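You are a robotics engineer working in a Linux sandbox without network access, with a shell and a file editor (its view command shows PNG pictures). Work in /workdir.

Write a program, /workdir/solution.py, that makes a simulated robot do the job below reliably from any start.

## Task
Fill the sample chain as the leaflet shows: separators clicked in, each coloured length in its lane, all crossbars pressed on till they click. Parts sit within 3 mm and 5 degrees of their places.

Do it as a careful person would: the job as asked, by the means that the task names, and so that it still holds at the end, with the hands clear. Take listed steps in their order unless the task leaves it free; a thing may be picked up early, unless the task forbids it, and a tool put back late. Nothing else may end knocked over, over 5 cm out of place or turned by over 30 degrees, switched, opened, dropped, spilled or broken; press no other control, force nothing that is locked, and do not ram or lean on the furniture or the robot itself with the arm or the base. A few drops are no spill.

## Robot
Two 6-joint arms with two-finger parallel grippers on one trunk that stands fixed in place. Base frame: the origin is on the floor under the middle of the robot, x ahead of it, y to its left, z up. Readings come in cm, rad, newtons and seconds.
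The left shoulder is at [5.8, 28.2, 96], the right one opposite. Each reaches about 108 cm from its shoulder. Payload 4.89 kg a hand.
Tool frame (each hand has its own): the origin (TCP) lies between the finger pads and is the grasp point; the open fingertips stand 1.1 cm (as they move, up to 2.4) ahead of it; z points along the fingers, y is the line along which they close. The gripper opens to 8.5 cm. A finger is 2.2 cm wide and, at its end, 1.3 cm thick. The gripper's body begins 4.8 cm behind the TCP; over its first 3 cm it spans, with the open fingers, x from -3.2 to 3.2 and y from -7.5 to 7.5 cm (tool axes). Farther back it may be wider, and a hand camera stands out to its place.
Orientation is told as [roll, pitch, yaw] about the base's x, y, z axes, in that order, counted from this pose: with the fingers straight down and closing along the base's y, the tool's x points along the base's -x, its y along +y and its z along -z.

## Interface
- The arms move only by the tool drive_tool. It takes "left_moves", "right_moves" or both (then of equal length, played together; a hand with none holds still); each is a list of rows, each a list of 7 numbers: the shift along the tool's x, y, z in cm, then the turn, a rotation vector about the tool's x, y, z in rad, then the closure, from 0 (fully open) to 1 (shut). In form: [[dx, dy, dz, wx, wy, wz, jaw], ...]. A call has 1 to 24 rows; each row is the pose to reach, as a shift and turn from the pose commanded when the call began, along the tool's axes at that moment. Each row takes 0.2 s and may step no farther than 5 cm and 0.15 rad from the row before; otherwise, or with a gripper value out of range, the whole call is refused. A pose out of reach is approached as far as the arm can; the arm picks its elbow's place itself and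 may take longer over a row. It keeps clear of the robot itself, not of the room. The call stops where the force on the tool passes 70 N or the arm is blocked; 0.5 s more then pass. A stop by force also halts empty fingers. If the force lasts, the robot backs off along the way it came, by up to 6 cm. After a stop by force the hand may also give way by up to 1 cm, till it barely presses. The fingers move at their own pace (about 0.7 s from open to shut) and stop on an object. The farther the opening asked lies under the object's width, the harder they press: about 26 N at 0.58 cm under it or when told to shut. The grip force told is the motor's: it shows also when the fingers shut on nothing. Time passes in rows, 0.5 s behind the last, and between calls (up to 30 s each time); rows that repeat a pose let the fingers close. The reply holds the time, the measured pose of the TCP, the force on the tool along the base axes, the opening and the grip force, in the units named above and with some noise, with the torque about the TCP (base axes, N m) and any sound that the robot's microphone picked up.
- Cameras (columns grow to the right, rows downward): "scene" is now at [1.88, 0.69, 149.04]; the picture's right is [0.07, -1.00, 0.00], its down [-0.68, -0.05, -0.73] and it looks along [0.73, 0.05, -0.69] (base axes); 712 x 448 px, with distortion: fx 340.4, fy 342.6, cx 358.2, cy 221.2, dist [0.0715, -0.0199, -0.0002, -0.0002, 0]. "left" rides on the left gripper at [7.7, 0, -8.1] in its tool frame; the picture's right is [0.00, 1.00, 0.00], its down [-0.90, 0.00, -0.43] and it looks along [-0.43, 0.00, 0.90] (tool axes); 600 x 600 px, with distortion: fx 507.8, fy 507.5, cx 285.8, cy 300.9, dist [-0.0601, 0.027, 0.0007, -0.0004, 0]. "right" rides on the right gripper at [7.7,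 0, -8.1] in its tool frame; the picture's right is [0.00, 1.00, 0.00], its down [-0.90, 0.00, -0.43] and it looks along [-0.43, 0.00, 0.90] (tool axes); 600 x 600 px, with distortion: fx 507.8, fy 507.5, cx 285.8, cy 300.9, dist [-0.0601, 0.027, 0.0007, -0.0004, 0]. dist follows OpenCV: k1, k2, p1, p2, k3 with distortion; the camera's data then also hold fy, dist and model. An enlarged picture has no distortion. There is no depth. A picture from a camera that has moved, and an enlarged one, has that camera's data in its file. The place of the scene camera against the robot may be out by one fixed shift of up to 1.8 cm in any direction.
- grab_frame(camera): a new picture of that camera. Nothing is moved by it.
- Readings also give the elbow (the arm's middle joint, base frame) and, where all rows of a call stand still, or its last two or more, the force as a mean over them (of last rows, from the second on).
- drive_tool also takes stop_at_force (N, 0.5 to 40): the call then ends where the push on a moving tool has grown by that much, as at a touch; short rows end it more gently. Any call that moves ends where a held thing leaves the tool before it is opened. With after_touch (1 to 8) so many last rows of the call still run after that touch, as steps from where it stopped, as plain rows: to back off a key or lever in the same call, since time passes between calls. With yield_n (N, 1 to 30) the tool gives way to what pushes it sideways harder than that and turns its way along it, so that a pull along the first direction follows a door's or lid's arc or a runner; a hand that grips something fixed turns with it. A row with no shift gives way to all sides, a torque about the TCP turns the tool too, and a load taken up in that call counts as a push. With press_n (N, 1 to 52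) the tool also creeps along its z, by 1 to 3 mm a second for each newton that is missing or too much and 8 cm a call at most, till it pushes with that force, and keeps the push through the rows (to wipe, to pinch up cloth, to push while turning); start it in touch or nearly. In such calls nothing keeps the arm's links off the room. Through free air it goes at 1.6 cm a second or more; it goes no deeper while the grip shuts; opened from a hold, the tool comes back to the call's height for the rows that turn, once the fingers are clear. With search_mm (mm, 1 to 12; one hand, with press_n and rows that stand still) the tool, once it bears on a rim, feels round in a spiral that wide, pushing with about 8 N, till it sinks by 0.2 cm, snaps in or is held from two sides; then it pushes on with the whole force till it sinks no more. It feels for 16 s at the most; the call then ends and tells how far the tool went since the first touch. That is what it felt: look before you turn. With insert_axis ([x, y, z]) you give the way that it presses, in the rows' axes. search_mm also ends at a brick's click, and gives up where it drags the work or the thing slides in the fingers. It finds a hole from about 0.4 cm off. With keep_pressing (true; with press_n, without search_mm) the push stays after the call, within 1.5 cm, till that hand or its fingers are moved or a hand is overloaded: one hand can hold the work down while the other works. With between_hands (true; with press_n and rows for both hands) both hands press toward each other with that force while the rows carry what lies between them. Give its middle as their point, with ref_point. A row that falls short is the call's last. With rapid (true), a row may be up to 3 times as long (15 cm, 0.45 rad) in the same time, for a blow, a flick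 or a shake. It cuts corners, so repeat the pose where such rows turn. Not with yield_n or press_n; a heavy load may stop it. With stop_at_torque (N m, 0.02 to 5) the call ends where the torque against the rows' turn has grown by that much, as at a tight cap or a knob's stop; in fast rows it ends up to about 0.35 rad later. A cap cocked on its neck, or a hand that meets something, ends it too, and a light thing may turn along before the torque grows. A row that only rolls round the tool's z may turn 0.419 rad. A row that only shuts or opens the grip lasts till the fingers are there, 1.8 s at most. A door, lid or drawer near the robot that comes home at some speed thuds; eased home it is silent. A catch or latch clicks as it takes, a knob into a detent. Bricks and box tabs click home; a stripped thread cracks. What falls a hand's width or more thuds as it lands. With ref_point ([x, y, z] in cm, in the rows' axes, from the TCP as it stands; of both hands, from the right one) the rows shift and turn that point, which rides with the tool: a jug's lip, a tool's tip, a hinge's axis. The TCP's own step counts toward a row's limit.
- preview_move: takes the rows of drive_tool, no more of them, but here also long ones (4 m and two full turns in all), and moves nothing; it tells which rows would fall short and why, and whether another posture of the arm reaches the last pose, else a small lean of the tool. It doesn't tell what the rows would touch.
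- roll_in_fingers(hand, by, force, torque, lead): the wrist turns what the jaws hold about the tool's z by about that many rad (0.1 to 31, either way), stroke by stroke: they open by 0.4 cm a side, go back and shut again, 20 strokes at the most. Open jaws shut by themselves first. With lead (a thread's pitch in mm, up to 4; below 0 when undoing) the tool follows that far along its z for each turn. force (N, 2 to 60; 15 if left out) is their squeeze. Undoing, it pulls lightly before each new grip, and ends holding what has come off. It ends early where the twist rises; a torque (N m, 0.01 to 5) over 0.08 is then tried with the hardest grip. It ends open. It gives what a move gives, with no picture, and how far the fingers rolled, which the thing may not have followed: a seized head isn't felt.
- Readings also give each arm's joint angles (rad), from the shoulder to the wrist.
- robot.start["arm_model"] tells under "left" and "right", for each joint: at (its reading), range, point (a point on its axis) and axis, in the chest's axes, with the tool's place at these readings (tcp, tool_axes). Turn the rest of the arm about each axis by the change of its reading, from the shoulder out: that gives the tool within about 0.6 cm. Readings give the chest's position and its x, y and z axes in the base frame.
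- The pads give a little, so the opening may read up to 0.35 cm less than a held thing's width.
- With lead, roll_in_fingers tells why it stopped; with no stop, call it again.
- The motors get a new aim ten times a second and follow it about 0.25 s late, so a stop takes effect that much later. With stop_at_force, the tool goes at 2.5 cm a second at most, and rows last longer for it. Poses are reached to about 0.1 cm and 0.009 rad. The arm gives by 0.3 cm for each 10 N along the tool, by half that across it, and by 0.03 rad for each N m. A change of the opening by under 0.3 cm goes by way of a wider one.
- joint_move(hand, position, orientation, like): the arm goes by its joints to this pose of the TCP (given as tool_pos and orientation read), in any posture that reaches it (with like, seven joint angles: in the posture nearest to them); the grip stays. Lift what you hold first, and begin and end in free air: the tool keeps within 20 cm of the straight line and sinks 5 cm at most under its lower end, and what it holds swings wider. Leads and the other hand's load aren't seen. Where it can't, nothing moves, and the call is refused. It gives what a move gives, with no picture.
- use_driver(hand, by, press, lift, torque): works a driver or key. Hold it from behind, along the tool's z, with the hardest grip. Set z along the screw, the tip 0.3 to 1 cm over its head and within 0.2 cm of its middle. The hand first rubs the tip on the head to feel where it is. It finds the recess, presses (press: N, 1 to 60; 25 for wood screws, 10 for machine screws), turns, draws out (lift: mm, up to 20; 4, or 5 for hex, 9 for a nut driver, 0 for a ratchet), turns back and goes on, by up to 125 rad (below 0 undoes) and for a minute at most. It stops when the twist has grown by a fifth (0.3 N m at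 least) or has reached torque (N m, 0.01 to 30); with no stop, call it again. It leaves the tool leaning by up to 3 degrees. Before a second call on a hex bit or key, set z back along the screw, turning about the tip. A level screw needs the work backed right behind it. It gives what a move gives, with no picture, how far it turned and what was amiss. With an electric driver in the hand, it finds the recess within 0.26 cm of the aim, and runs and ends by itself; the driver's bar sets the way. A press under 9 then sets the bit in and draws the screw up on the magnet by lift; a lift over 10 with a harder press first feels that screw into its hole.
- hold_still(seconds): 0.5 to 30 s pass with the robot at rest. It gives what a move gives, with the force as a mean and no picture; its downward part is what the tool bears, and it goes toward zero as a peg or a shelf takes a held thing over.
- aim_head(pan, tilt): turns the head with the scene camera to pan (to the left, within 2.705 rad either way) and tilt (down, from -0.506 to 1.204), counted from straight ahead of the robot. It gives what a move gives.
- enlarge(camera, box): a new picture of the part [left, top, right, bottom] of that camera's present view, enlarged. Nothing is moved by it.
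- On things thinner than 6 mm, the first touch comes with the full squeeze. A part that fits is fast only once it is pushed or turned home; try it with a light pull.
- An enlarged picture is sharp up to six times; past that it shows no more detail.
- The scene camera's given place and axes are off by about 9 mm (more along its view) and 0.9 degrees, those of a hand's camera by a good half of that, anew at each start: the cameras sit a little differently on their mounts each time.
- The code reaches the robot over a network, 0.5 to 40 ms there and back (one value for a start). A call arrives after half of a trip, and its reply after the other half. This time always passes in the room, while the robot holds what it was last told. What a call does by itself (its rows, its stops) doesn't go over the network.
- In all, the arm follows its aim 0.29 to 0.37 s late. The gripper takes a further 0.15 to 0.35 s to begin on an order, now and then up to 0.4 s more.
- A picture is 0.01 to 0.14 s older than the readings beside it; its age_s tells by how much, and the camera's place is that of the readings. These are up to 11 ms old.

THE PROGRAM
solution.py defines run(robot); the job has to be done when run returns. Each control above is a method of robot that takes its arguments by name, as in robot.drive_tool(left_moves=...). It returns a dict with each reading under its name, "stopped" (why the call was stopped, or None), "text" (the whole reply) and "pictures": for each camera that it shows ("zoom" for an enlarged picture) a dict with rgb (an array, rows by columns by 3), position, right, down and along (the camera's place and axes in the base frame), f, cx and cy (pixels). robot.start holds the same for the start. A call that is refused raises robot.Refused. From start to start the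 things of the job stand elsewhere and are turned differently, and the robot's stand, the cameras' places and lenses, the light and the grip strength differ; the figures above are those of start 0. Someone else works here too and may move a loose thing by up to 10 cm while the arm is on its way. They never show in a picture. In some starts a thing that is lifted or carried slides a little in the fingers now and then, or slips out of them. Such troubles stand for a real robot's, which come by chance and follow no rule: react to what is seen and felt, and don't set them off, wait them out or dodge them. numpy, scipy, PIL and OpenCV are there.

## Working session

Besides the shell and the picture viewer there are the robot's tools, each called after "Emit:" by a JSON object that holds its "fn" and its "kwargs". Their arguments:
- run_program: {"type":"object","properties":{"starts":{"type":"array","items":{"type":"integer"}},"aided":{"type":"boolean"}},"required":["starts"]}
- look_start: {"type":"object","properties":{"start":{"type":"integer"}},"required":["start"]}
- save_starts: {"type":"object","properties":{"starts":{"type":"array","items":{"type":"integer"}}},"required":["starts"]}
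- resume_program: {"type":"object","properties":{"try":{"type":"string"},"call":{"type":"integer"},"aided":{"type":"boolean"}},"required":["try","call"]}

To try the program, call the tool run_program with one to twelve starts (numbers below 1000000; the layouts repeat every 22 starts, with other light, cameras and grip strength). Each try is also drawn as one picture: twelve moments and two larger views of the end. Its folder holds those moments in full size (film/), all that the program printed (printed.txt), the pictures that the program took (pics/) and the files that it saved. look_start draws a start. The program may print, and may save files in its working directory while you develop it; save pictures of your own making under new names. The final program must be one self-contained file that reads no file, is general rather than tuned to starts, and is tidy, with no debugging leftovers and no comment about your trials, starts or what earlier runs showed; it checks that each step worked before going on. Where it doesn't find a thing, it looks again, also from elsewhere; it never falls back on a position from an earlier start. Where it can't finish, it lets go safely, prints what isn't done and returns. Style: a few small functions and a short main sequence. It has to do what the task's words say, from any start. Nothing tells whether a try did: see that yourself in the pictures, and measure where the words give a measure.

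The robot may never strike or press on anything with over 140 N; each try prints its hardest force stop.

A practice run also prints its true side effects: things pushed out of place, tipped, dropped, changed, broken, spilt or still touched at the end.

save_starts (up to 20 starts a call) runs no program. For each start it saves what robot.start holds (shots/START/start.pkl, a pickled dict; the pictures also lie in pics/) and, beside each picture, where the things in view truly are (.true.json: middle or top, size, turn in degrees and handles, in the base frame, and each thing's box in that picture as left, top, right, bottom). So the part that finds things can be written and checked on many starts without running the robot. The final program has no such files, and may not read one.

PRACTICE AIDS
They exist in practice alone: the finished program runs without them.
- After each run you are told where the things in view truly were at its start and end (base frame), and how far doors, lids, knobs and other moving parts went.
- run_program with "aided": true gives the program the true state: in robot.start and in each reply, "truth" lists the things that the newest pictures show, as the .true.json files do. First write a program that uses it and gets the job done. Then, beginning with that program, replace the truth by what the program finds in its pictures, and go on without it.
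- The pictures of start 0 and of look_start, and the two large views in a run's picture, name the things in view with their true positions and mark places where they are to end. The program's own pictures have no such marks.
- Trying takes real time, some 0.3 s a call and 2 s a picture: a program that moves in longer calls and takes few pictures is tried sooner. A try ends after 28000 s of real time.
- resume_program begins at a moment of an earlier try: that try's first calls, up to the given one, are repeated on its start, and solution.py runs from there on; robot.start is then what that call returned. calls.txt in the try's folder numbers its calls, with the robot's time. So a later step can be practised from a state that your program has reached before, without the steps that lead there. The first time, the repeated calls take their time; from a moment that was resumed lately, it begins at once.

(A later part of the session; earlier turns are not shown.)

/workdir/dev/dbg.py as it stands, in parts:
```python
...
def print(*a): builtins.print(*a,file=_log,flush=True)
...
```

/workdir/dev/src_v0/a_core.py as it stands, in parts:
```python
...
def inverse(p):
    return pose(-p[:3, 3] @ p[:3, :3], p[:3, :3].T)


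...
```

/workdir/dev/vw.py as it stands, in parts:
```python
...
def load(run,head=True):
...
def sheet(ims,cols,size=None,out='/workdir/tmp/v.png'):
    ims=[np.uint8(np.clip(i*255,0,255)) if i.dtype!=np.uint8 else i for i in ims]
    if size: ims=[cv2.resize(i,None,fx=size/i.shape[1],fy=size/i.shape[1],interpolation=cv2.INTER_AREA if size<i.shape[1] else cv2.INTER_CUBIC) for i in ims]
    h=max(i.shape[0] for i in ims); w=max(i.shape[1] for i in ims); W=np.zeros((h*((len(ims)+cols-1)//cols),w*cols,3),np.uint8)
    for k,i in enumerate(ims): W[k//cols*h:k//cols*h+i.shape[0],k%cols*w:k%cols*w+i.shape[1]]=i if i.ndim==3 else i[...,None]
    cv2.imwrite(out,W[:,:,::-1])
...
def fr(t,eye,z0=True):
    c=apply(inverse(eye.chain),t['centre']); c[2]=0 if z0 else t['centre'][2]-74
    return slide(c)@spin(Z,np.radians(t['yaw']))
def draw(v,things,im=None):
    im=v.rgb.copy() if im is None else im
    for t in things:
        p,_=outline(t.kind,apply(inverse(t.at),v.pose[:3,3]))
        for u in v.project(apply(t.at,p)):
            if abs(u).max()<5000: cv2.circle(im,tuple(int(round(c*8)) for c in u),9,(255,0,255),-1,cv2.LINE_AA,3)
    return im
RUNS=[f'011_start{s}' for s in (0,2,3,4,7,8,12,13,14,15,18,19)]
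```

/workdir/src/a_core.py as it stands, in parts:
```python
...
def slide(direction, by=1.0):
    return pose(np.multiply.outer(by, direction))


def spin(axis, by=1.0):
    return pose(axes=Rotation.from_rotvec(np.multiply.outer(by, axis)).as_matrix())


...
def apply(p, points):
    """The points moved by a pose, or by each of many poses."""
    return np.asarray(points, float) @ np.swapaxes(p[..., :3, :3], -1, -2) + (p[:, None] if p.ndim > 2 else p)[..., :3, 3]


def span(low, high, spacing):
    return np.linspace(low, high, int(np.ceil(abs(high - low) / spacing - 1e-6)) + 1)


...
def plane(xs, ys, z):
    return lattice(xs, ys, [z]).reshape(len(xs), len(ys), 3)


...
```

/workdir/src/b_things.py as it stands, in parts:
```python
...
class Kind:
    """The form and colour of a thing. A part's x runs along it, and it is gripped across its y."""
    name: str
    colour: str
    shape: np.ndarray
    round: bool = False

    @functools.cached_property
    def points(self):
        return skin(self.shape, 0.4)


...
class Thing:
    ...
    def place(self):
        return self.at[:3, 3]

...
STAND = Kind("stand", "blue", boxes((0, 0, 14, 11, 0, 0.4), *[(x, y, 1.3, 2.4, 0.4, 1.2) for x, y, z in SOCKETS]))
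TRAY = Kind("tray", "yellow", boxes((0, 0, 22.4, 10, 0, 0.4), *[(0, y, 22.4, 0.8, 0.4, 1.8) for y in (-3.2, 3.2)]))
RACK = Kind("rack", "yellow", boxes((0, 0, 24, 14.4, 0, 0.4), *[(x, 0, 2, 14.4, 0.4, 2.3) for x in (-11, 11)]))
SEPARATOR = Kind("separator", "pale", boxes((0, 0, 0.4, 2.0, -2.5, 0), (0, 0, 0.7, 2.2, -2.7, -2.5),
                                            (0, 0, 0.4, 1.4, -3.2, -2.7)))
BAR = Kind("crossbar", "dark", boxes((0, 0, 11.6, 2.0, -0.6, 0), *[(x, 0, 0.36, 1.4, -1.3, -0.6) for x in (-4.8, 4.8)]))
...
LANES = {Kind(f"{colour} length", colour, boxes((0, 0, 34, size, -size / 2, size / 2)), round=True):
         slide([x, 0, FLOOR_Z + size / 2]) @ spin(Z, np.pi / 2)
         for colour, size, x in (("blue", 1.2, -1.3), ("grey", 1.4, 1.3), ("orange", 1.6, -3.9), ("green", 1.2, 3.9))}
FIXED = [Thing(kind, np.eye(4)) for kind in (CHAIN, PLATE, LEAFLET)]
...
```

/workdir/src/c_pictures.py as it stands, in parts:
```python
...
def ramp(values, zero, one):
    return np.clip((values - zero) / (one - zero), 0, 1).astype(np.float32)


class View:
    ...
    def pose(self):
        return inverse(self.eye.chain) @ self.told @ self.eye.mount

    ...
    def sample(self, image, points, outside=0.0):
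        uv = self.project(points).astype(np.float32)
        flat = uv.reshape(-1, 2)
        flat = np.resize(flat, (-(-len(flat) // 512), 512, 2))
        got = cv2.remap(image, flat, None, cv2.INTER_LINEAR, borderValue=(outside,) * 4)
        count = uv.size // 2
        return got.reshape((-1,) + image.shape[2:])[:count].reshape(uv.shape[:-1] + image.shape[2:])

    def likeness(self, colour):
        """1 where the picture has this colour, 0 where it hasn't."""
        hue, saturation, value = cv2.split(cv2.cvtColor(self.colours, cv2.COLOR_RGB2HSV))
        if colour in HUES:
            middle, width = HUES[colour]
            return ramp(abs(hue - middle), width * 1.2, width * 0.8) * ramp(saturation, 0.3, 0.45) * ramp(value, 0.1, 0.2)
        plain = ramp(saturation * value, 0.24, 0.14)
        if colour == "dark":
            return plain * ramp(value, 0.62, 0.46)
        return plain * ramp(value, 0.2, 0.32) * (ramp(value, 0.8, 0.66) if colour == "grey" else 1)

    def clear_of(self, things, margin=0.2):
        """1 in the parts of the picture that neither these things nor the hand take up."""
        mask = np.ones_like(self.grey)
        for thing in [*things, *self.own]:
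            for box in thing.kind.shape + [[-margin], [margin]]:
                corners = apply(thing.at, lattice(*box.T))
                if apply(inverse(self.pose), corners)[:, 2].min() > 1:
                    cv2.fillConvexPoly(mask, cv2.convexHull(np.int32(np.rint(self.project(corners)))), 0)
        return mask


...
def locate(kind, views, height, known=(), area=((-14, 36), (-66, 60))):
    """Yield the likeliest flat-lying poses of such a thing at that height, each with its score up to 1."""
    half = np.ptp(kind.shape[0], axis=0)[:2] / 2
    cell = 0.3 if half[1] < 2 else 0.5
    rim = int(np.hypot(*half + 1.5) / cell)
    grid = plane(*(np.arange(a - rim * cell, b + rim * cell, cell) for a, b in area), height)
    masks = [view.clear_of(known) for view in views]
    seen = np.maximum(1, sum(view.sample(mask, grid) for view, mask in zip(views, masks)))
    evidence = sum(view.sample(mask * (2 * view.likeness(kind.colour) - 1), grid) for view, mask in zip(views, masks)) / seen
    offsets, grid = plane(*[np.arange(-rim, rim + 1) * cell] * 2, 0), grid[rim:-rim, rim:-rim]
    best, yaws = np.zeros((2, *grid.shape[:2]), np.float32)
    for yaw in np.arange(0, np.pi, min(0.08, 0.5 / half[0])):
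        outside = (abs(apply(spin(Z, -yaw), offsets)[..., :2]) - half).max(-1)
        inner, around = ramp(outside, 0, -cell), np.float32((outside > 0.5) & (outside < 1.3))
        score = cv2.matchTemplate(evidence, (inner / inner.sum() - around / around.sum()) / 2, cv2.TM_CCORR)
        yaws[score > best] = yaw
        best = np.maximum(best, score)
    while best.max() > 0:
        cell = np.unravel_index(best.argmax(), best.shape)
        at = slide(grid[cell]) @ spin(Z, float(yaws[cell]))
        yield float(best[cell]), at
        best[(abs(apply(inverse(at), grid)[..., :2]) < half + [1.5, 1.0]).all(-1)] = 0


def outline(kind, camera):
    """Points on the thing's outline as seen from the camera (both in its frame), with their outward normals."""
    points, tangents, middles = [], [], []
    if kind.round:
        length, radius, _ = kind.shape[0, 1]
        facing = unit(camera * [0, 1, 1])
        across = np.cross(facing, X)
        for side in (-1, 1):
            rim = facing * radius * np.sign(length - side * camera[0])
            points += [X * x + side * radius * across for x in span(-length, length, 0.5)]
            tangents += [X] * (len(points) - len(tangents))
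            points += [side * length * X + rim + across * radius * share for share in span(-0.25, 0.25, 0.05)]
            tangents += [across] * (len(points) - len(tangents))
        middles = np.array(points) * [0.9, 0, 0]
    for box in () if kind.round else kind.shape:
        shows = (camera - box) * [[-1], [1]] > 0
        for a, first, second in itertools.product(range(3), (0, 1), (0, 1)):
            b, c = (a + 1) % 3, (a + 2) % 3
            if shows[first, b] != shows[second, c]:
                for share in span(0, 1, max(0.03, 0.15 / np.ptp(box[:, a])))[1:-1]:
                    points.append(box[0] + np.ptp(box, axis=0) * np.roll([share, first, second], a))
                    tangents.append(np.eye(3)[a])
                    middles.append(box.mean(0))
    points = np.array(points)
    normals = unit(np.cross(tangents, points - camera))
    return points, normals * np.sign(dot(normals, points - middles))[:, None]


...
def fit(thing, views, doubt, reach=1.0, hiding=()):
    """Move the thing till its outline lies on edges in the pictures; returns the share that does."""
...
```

View /workdir/tmp/v.png

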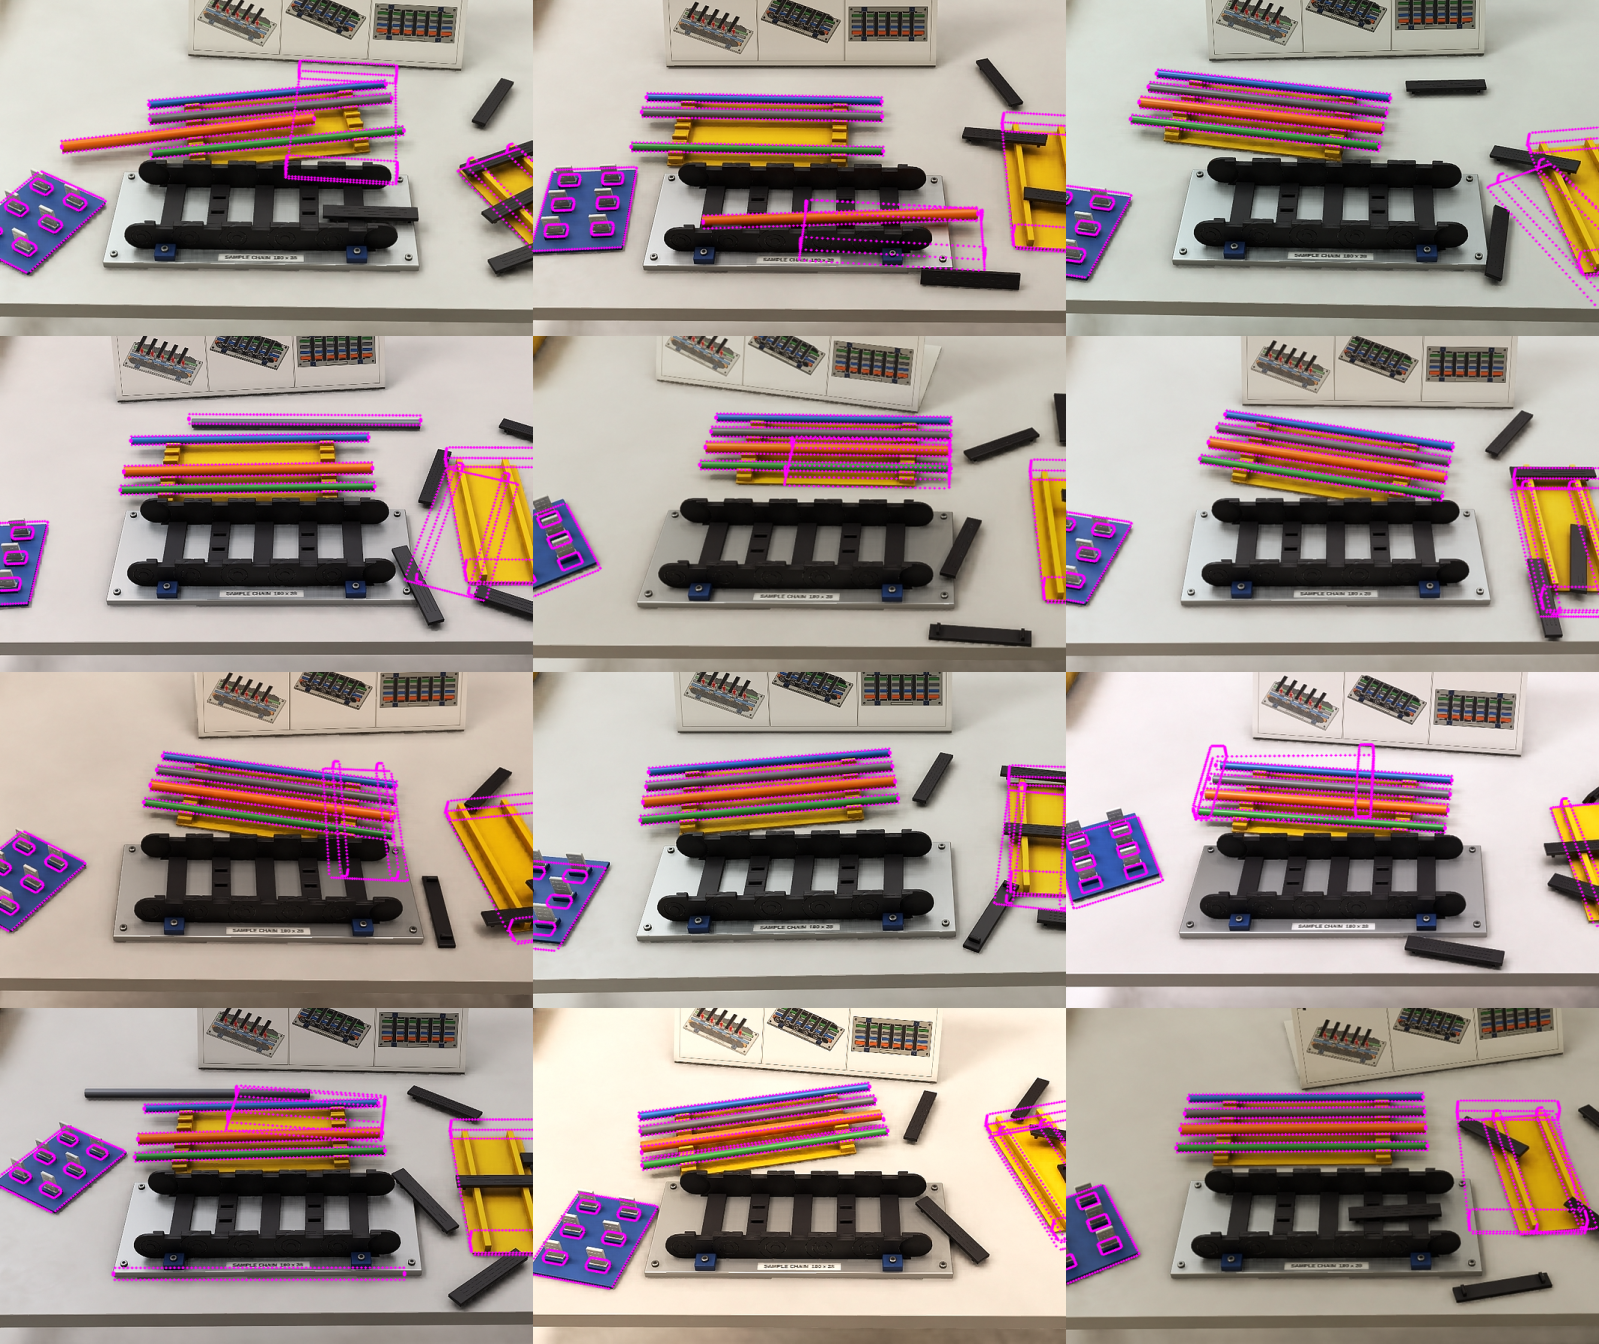

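```bash
cd /workdir; python3 - <<'E'
s=open('src/c_pictures.py').read()
s=s.replace('''    seen = np.maximum(1, sum(view.sample(mask, grid) for view, mask in zip(views, masks)))
    evidence = sum(view.sample(mask * (2 * view.likeness(kind.colour) - 1), grid) for view, mask in zip(views, masks)) / seen
''','''    seen = sum(view.sample(mask, grid) for view, mask in zip(views, masks))
    alike = sum(view.sample(mask * view.likeness(kind.colour), grid) for view, mask in zip(views, masks))
    alike, unlike = np.array([alike, seen - alike]) / np.maximum(seen, 1)
''')
s=s.replace('''        score = cv2.matchTemplate(evidence, (inner / inner.sum() - around / around.sum()) / 2, cv2.TM_CCORR)
''','''        score = (cv2.matchTemplate(alike, inner / inner.sum() - around / around.sum(), cv2.TM_CCORR)
                 - cv2.matchTemplate(unlike, inner / inner.sum() / 2, cv2.TM_CCORR))
''')
s=s.replace("for box in () if kind.round else kind.shape:","for box in kind.shape[:0 if kind.round else kind.outlined]:")
s=s.replace("return plain * ramp(value, 0.2, 0.32) * (ramp(value, 0.8, 0.66) if colour == \"grey\" else 1)","return plain * (ramp(value, 0.08, 0.2) * ramp(value, 0.8, 0.66) if colour == \"grey\" else ramp(value, 0.2, 0.32))")
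s=s.replace("for box in thing.kind.shape + [[-margin], [margin]]:","for box in thing.kind.shape + np.array([[-1], [1]]) * (0 if thing.kind.round else 0.2):").replace("def clear_of(self, things, margin=0.2):","def clear_of(self, things):")
open('src/c_pictures.py','w').write(s)
s=open('src/b_things.py').read()
s=s.replace("    round: bool = False\n","    round: bool = False\n    outlined: int = 1\n")
s=s.replace("(0, 0, 0.4, 1.4, -3.2, -2.7)))","(0, 0, 0.4, 1.4, -3.2, -2.7)), outlined=3)")
open('src/b_things.py','w').write(s)
E
cat > tmp/a.py <<'E'
exec(open('/workdir/dev/vw.py').read())
ims=[]
for r in RUNS:
    d,e=load(r); T=d['truth'][0]; t0=time.time()
    views=[d['o_cab']]; out=r[9:]; things=[]
    for kind in LANES:
        res=[]
        for s,at in itertools.islice(locate(kind,views,2.0,FIXED[:1]+FIXED[2:]),3):
            th=Thing(kind,at); q=fit(th,views,[2,2,.01,.01,.001,.2]); res.append((s*q,s,q,th))
        res.sort(key=lambda a:-a[0]); th=res[0][3]; things.append(th)
        t=[t for t in T if kind.colour in t['name']][0]; err=apply(inverse(fr(t,e['left'],False)),th.place)
        if kind.colour in('grey','orange'): out+=f' {kind.colour[:4]} '+'/'.join(f'{a[1]:.2f},{a[2]:.2f}' for a in res[:2])+f' {err[:2].round(1)}'
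    for kind,v in ((STAND,'o_stand'),(TRAY,'o_bars'),(RACK,'o_cab')):
        g=locate(kind,[d[v]],.4,FIXED[:1]+FIXED[2:]+things); s,at=next(g); s2=next(g,(0,))[0]; th=Thing(kind,slide(Z,-.4)@at); q=fit(th,[d[v]],[2,2,.01,.001,.001,.2],hiding=FIXED[:1]+things); things.append(th)
        out+=f' {kind.name} {s:.2f}/{s2:.2f} q{q:.2f}'
        if kind is STAND: out+=str((th.place-np.mean([fr(t,e['left'])[:3,3] for t in T if t['name']=='separator'],0))[:2].round(2))
    print(out,round(time.time()-t0,1))
    ims.append(draw(d['o_cab'],things))
sheet(ims,3,533)
d,e=load('011_start14'); sheet([d['o_chain'].rgb,draw(d['o_stand'],[])],2,out='tmp/v2.png')
E
timeout 500 python3 -u tmp/a.py
```

```text
0 grey 0.91,0.93/0.64,0.52 [0.1 0.4] oran 0.93,0.96/0.29,0.59 [0.1 0.4] stand 0.67/0.02 q0.65[0.46 0.21] tray 0.67/0.32 q0.65 rack 0.27/0.14 q0.65 5.4
2 grey 0.88,0.97/0.57,0.48 [-0.   0.2] oran 0.58,0.87/0.18,0.84 [-0.2 -0.5] stand 0.57/0.02 q0.74[0.51 0.09] tray 0.74/0.21 q0.85 rack 0.40/0.14 q0.33 5.1
3 grey 0.87,0.80/0.63,0.51 [0.  0.3] oran 0.85,0.92/0.20,0.50 [-0.1  0.5] stand 0.61/0.01 q0.62[0.39 0.28] tray 0.87/0.06 q0.86 rack 0.22/0.06 q0.71 5.7
4 grey 0.69,0.65/0.61,0.49 [ 0.1 -1.9] oran 0.94,0.96/0.15,0.44 [-0.2  0.4] stand 0.57/0.00 q0.70[0.44 0.23] tray 0.97/0.22 q0.90 rack 0.32/0.19 q0.24 5.7
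7 grey 0.90,0.96/0.63,0.52 [-0.   0.2] oran 0.83,0.98/0.11,0.46 [-0.1  0.3] stand 0.56/0.01 q0.76[0.6 0.4] tray 0.89/0.26 q0.91 rack 0.21/0.10 q0.88 4.2
8 grey 0.89,0.96/0.65,0.50 [-0.1  0.3] oran 0.88,0.98/0.11,0.38 [-0.   0.4] stand 0.62/0.00 q0.50[0.66 0.32] tray 0.75/0.17 q0.64 rack 0.17/0.07 q0.52 5.2
12 grey 0.80,0.90/0.54,0.56 [0.1 0.3] oran 0.79,0.91/0.06,0.35 [0.  0.3] stand 0.68/0.00 q0.65[0.46 0.26] tray 0.75/0.08 q0.63 rack 0.14/0.04 q0.35 5.5
13 grey 0.92,0.94/0.63,0.51 [-0.1  0.4] oran 0.85,0.98/0.13,0.47 [-0.1  0.5] stand 0.61/0.00 q0.61[0.27 0.44] tray 0.80/0.17 q0.88 rack 0.20/0.13 q0.58 6.3
14 grey 0.72,0.88/0.44,0.44 [-0.5 -0.6] oran 0.74,0.86/0.03,0.36 [-0.4 -0.6] stand 0.55/0.02 q0.82[-1.   -0.28] tray 0.71/0.06 q0.74 rack 0.05/0.00 q0.10 6.6
15 grey 0.58,0.63/0.65,0.50 [ 0.1 -2.3] oran 0.89,0.94/0.12,0.38 [-0.1  0.3] stand 0.67/0.01 q0.66[0.43 0.42] tray 0.80/0.25 q0.84 rack 0.39/0.20 q0.25 5.3
18 grey 0.75,0.95/0.49,0.55 [0.  0.2] oran 0.70,0.58/0.08,0.28 [ 0.1 -0.9] stand 0.65/0.01 q0.63[0.14 0.3 ] tray 0.71/0.12 q0.83 rack 0.18/0.10 q0.62 5.5
19 grey 0.87,0.87/0.61,0.48 [0.  0.2] oran 0.82,0.93/0.11,0.42 [-0.   0.3] stand 0.54/0.01 q0.76[0.34 0.24] tray 0.83/0.14 q0.85 rack 0.23/0.13 q0.22 6.5
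```

View /workdir/tmp/v.png

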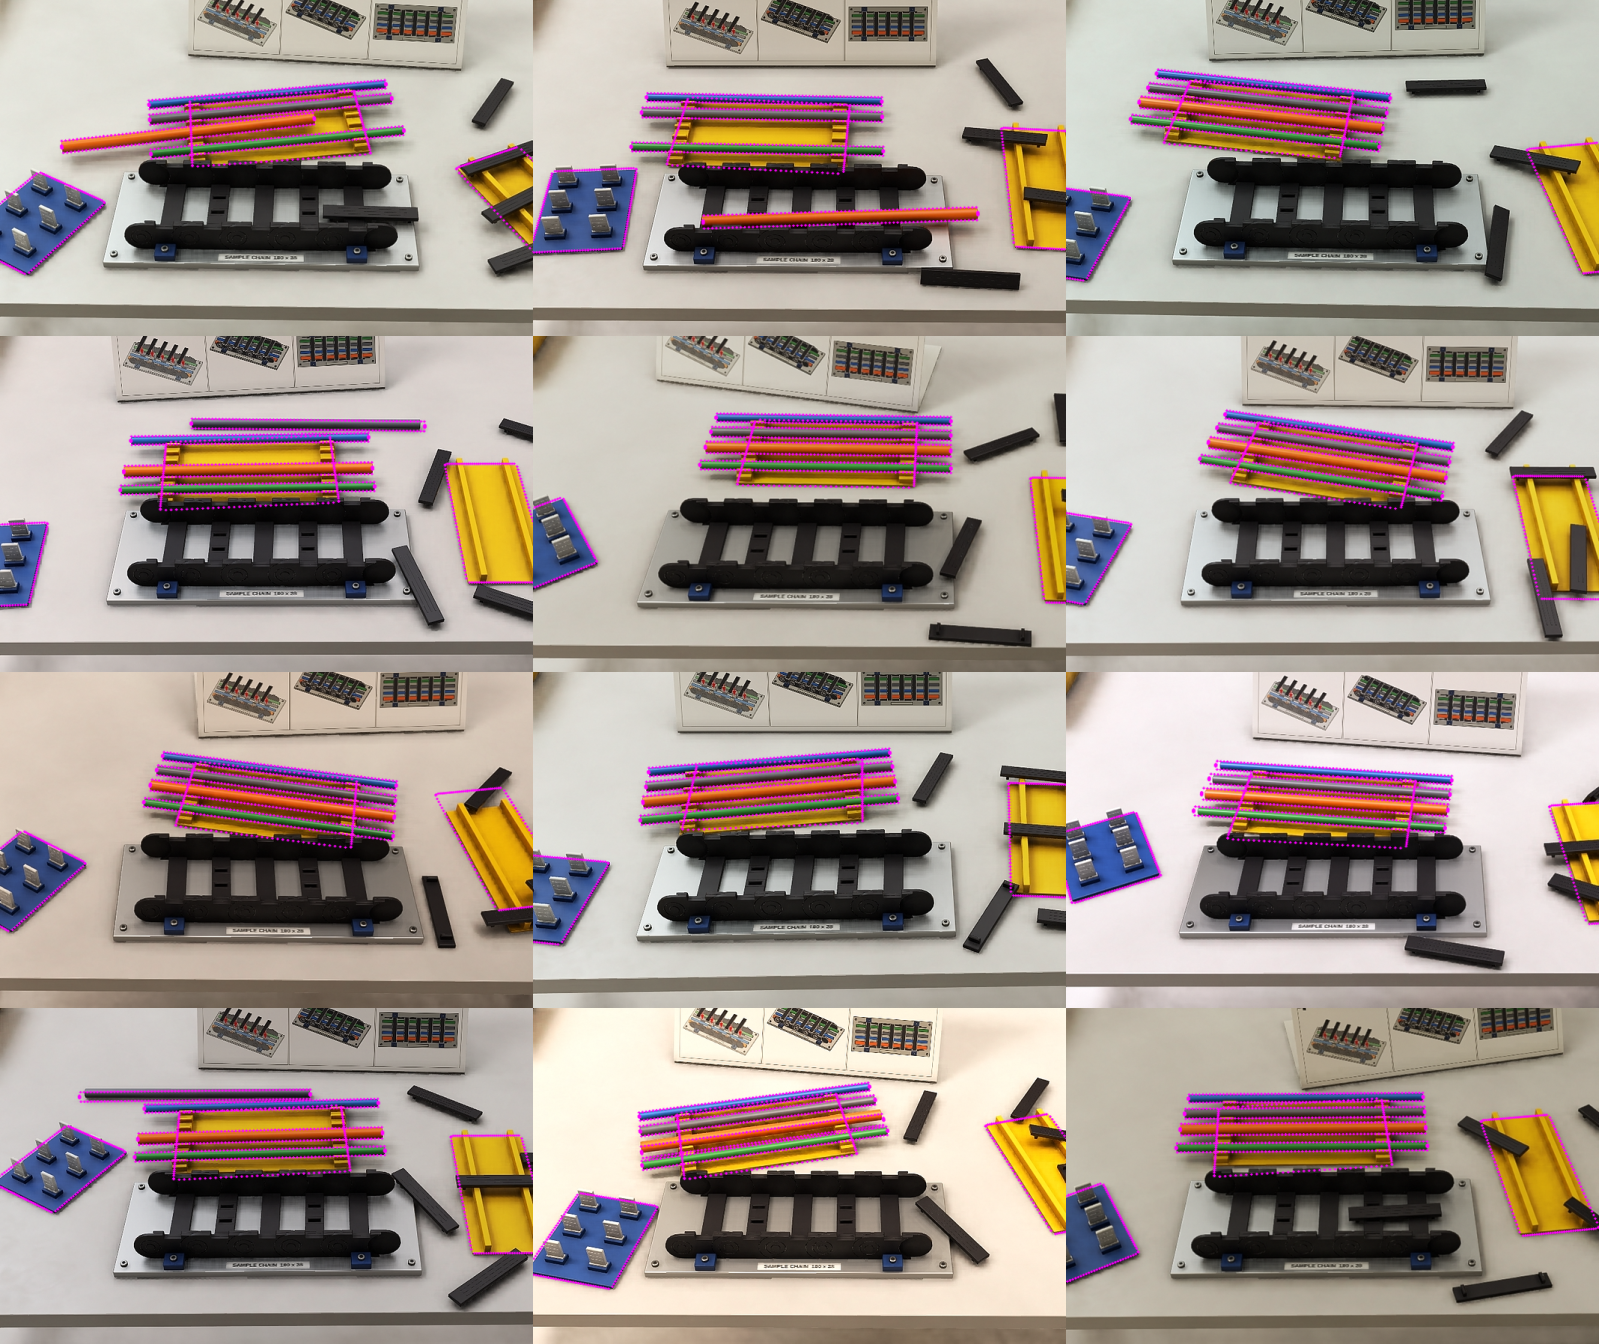

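```bash
cd /workdir; cat > src/f_parts.py <<'E'


# ---------------------------------------------------------------- measuring parts

FLAT = np.array([2, 2, 0.01, 0.001, 0.001, 0.3])
FREE = np.array([2, 2, 2, 0.3, 0.3, 0.3])


def best_fit(kind, guesses, views, doubt, hiding, reach=1.0):
    """The best supported of the fits from these poses, with its support."""
    things = [Thing(kind, at) for at in guesses]
    return max(((fit(thing, views, doubt, reach, hiding), thing) for thing in things), key=lambda found: found[0])


def on_ray(at, view, height):
    """The pose moved along the camera's line of sight to that height."""
    ray = at[:3, 3] - view.pose[:3, 3]
    return slide(ray, (height - at[2, 3]) / ray[2]) @ at


def around(place, reach):
    return [(c - reach, c + reach) for c in place[:2]]


def grooves(bar, view):
    """How strongly the three grooves of a crossbar's top show on this face."""
    face = view.sample(view.grey, apply(bar.at, plane(span(-3.6, 3.6, 0.1), span(-0.8, 0.8, 0.02), 0)), np.nan)
    ridges = face - cv2.blur(face, (9, 1))
    return float(np.std(np.median(np.nan_to_num(ridges / (face + 10)), axis=0)))


def measure_bar(near, views, hiding):
    """A crossbar's pose from a view from above and slanting ones; it may lie on any side."""
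    _, at = next(locate(BAR, views[:1], near[2, 3], hiding, around(near[:3, 3], 3.0)), (0, near))
    middle = slide(Z, 0.3)
    guesses = [on_ray(at, views[0], z) @ spin(Y, pitch) @ middle for z in (0.8, 1.9, 3.2, 4.6) for pitch in (0, -0.2, 0.2)]
    guesses += [on_ray(at, views[0], z) @ spin(X, roll) @ middle for z in (1.0, 2.2) for roll in (-1.15, 1.15)]
    support, bar = best_fit(BAR, guesses, views, FREE, hiding)
    turned = bar.at @ slide(Z, -0.6) @ spin(X, np.pi)
    if bar.at[2, 2] < 0:
        bar.at, turned = turned, bar.at
    bar.g = [grooves(bar, view) for view in views]  # DEBUG
    if bar.at[2, 2] > 0.7 and max(grooves(bar, view) for view in views) < 0.008:
        bar.at = turned
    return support, bar
E
cat > tmp/a.py <<'E'
exec(open('/workdir/dev/vw.py').read())
ims=[]
for r in RUNS[int(sys.argv[1])::2]:
    d,e=load(r); T=d['truth'][0]; t0=time.time()
    views=[d['o_bars']]; 
    things=[Thing(k,fr([t for t in T if k.colour in t['name']][0],e['left'],False)) for k in LANES]
    C=list(itertools.islice(locate(BAR,views,1.3,FIXED[:1]+FIXED[2:]+things),7))
    print(r,np.array([c[0] for c in C]).round(2))
    for k,t in enumerate(t for t in T if t['name']=='crossbar'):
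        f=fr(t,e['right'],False)@spin(Z,np.pi/2); t0=time.time()
        s,at=min(C,key=lambda c:np.linalg.norm(c[1][:2,3]-f[:2,3]))
        vs=[d[f'bar{k}_{j}'] for j in (2,0,1) if f'bar{k}_{j}' in d]
        q,b=measure_bar(at,vs,[Thing(Kind('','',CHAIN.shape[:2]),np.eye(4))])
        c=apply(b.at,[0,0,-.65]); err=apply(inverse(f),c); ya=np.degrees(np.arctan(np.tan(np.arctan2(*(inverse(f)@b.at)[1::-1,0]))))
        print(f'  {s:.2f} d{np.linalg.norm(at[:2,3]-f[:2,3]):.1f} q{q:.2f}',err.round(2),f"yaw {ya:.1f} tilt {np.degrees(np.arccos(b.at[2,2])):.0f}/{t['tilt']}",(np.array(b.g)*1000).round(),round(time.time()-t0,1))
        if q<.75: ims+=[draw(v,[b]) for v in vs]
if ims: sheet(ims,6,260,out=f'tmp/v{sys.argv[1]}.png')
E
(timeout 500 python3 -u tmp/a.py 0 > tmp/o0 2>&1 & timeout 500 python3 -u tmp/a.py 1 >tmp/o1 2>&1; wait); cat tmp/o0 tmp/o1
```

```text
011_start0 [0.97 0.96 0.92 0.83 0.66 0.32 0.31]
  0.83 d0.2 q0.73 [ 0.06 -0.02  0.09] yaw -0.0 tilt 10/9 [ 81. 216.  73.] 4.4
  0.97 d0.3 q0.77 [0.04 0.06 0.1 ] yaw 0.4 tilt 0/0 [ 78. 120. 340.] 2.9
  0.92 d1.1 q0.83 [0.   0.02 0.13] yaw 0.5 tilt 3/0 [ 85. 203.  82.] 2.5
  0.66 d0.8 q0.56 [-0.02 -0.    0.15] yaw 0.5 tilt 4/0 [126. 230. 124.] 3.2
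  0.96 d1.2 q0.82 [0.04 0.05 0.14] yaw -0.3 tilt 1/0 [ 87. 194.  84.] 2.8
011_start3 [1.   0.89 0.79 0.72 0.67 0.48 0.41]
  0.89 d0.8 q0.64 [-0.11  0.03  0.05] yaw 0.4 tilt 16/19 [34. 68. 65.] 3.9
  1.00 d1.2 q0.79 [-0.1  -0.08 -0.64] yaw -0.3 tilt 7/180 [83.  1. 45.] 7.6
  0.72 d0.3 q0.68 [-0.05 -0.07  0.03] yaw 0.1 tilt 9/7 [64. 61. 71.] 3.4
  0.79 d0.7 q0.74 [0.03 0.   0.07] yaw -1.1 tilt 11/11 [55. 91. 91.] 3.1
  0.67 d0.6 q0.82 [0.01 0.19 0.17] yaw 0.5 tilt 2/0 [58. 99. 62.] 5.6
011_start7 [0.97 0.95 0.87 0.86 0.84 0.23 0.19]
  0.87 d0.9 q0.75 [ 0.08 -0.08  0.21] yaw 0.1 tilt 10/0 [102.  99. 108.] 4.9
  0.84 d0.8 q0.89 [-0.02 -0.03 -0.61] yaw 0.4 tilt 5/180 [ 1. 36.  1.] 9.1
  0.86 d0.8 q0.75 [0.06 0.08 0.03] yaw -0.0 tilt 13/12 [ 85. 117. 118.] 6.4
  0.95 d0.2 q0.68 [ 0.05  0.   -0.01] yaw -0.1 tilt 6/6 [ 69. 167. 136.] 3.4
  0.97 d0.8 q0.76 [ 0.05 -0.06  0.06] yaw 0.5 tilt 0/0 [ 69. 139. 152.] 2.2
011_start12 [1.   0.96 0.87 0.73 0.71 0.32 0.29]
  0.87 d0.5 q0.78 [-0.    0.15  0.1 ] yaw -0.4 tilt 1/0 [119. 143. 125.] 5.0
  0.71 d0.3 q0.77 [-0.1  -0.06  0.14] yaw 0.4 tilt 12/12 [118. 127. 118.] 5.6
  1.00 d1.1 q0.57 [ 0.07  0.02 -0.53] yaw -0.3 tilt 12/180 [97. 64.  1.] 7.7
  0.73 d1.0 q0.76 [ 0.04 -0.1   0.15] yaw 0.1 tilt 4/0 [103. 128. 127.] 9.6
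  0.96 d0.1 q0.74 [0.1  0.   0.09] yaw 0.1 tilt 3/3 [116. 119. 136.] 9.8
011_start14 [0.99 0.9  0.81 0.81 0.76 0.44 0.3 ]
  0.76 d0.7 q0.71 [-0.04  0.01  0.1 ] yaw 0.5 tilt 1/0 [128. 266. 138.] 5.3
  0.81 d0.7 q0.79 [-0.06  0.02  0.08] yaw -0.0 tilt 7/0 [140. 248. 151.] 9.0
  0.99 d0.8 q0.98 [ 0.06  0.04 -0.63] yaw 0.6 tilt 2/180 [ 2.  7. 20.] 6.1
  0.81 d1.0 q0.76 [-0.02  0.02  0.06] yaw -2.0 tilt 18/15 [136. 226. 124.] 4.4
  0.90 d1.3 q0.75 [ 0.03 -0.08  0.04] yaw -0.3 tilt 68/66 [59. 77. 48.] 9.3
011_start18 [0.97 0.97 0.96 0.87 0.82 0.3  0.26]
  0.97 d0.7 q0.83 [-0.12 -0.01  0.07] yaw -0.5 tilt 180/180 [2. 2. 1.] 6.2
  0.87 d0.2 q0.69 [-0.12  0.03 -0.05] yaw 0.2 tilt 6/6 [ 91. 132. 131.] 7.0
  0.82 d0.7 q0.73 [-0.06  0.   -0.07] yaw -0.9 tilt 11/11 [159. 154. 116.] 13.2
  0.97 d0.8 q0.76 [-0.02 -0.03  0.08] yaw 0.6 tilt 1/0 [ 78. 205. 165.] 2.5
  0.96 d0.2 q0.77 [-0.01 -0.    0.01] yaw -0.3 tilt 3/3 [ 91. 165. 174.] 3.8
011_start2 [0.99 0.94 0.89 0.88 0.82 0.44 0.25]
  0.94 d0.4 q0.77 [-0.07  0.02 -0.03] yaw 0.5 tilt 67/66 [36. 30. 28.] 4.1
  0.88 d1.0 q0.76 [-0.1  -0.01  0.07] yaw -0.1 tilt 5/0 [53. 36. 84.] 3.7
  0.99 d1.2 q0.93 [-0.01  0.    0.04] yaw -0.1 tilt 179/180 [1. 3. 1.] 3.2
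  0.89 d1.5 q0.74 [-0.01 -0.11  0.08] yaw -0.2 tilt 1/0 [40. 78. 58.] 2.8
  0.82 d0.8 q0.79 [0.1  0.02 0.04] yaw -0.0 tilt 15/10 [48. 90. 41.] 2.9
011_start4 [0.95 0.88 0.87 0.79 0.72 0.38 0.29]
  0.88 d0.7 q0.71 [-0.01  0.02  0.01] yaw 0.4 tilt 6/6 [41. 81. 54.] 3.9
  0.79 d0.6 q0.78 [-0.03  0.05  0.05] yaw -0.4 tilt 1/0 [47. 50. 59.] 5.0
  0.87 d0.3 q0.75 [-0.05 -0.05  0.06] yaw -0.1 tilt 3/0 [53. 66. 48.] 8.2
  0.95 d0.6 q0.70 [ 0.   -0.05  0.11] yaw 0.3 tilt 0/0 [52. 50. 95.] 4.2
  0.72 d0.7 q0.69 [0.01 0.09 0.06] yaw 0.3 tilt 1/0 [61. 54. 58.] 4.4
011_start8 [0.98 0.97 0.96 0.93 0.9  0.29 0.27]
  0.93 d0.3 q0.75 [0.09 0.05 0.1 ] yaw -0.0 tilt 3/3 [ 94. 284. 141.] 3.7
  0.96 d0.7 q0.76 [-0.05 -0.05  0.15] yaw 0.3 tilt 1/0 [ 77. 131. 261.] 4.6
  0.90 d0.3 q0.76 [-0.02 -0.07  0.15] yaw 0.0 tilt 1/0 [ 98.  96. 289.] 7.2
  0.97 d0.6 q0.77 [-0.01 -0.    0.15] yaw 0.2 tilt 1/0 [ 74.  95. 258.] 5.2
  0.98 d1.2 q0.79 [0.   0.02 0.12] yaw 0.3 tilt 1/0 [ 92. 223.  97.] 4.4
011_start13 [0.97 0.97 0.97 0.96 0.83 0.41 0.28]
  0.96 d1.1 q0.86 [-0.02 -0.11  0.14] yaw -0.0 tilt 6/0 [ 72.  66. 149.] 7.9
  0.83 d0.8 q0.72 [ 0.04 -0.02  0.09] yaw 0.5 tilt 0/0 [ 68.  79. 160.] 12.8
  0.97 d0.9 q0.74 [ 0.02 -0.03 -0.61] yaw 0.1 tilt 3/177 [ 2. 11.  3.] 7.1
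  0.97 d1.0 q0.79 [-0.03  0.05  0.1 ] yaw 0.2 tilt 1/0 [ 75. 152.  85.] 5.1
  0.97 d0.6 q0.81 [-0.04 -0.05  0.12] yaw -0.1 tilt 0/0 [ 67.  88. 175.] 6.9
011_start15 [0.93 0.87 0.87 0.81 0.72 0.49 0.42]
  0.87 d0.5 q0.63 [-0.07 -0.02  0.06] yaw -0.4 tilt 3/0 [47. 84. 30.] 3.9
  0.87 d1.0 q0.62 [-0.05  0.04 -0.04] yaw -0.3 tilt 6/6 [39. 55. 62.] 2.1
  0.93 d0.9 q0.76 [-0.06 -0.06  0.07] yaw 0.0 tilt 1/0 [46. 70. 40.] 7.7
  0.72 d0.2 q0.66 [ 0.   -0.08 -0.02] yaw -0.2 tilt 4/3 [46. 86. 41.] 3.3
  0.81 d0.6 q0.72 [0.03 0.08 0.05] yaw -0.1 tilt 2/0 [44. 65. 68.] 4.2
011_start19 [0.99 0.92 0.84 0.77 0.47 0.39 0.37]
  0.84 d0.5 q0.70 [-0.03 -0.11  0.09] yaw -1.0 tilt 17/12 [54. 85. 64.] 4.2
  0.99 d0.8 q0.98 [0.06 0.   0.08] yaw -0.0 tilt 179/180 [2. 2. 1.] 6.7
  0.92 d0.7 q0.67 [-0.01 -0.06  0.12] yaw 0.3 tilt 5/0 [ 76. 161.  69.] 4.8
  0.47 d1.0 q0.57 [0.01 0.02 0.1 ] yaw 0.2 tilt 3/0 [ 97. 108.  96.] 10.9
  0.77 d0.8 q0.69 [-0.05 -0.04  0.  ] yaw -2.2 tilt 10/15 [120. 169.  71.] 11.3
```

```bash
cd /workdir; cat > tmp/b.py <<'E'
exec(open('/workdir/dev/vw.py').read())
ims=[]
for r,k in ((3,1),(7,0),(12,2),(14,1)):
    d,e=load(f'011_start{r}'); T=[t for t in d['truth'][0] if t['name']=='crossbar']; t=T[k]
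    f=fr(t,e['right'],False)@spin(Z,np.pi/2)
    vs=[d[f'bar{k}_{j}'] for j in (2,0,1) if f'bar{k}_{j}' in d]
    q,b=measure_bar(f,vs,[]); print(q,b.at[2])
    ims+=[draw(v,[b]) for v in vs]
sheet(ims,3,440)
E
python3 tmp/b.py
```

```text
0.7943171262741089 [-0.002 -0.118  0.993  0.606]
0.746192216873169 [-0.001  0.176  0.984  1.452]
0.582409679889679 [0.004 0.219 0.976 0.697]
0.789107620716095 [ 0.    -0.063  0.998  2.426]
```

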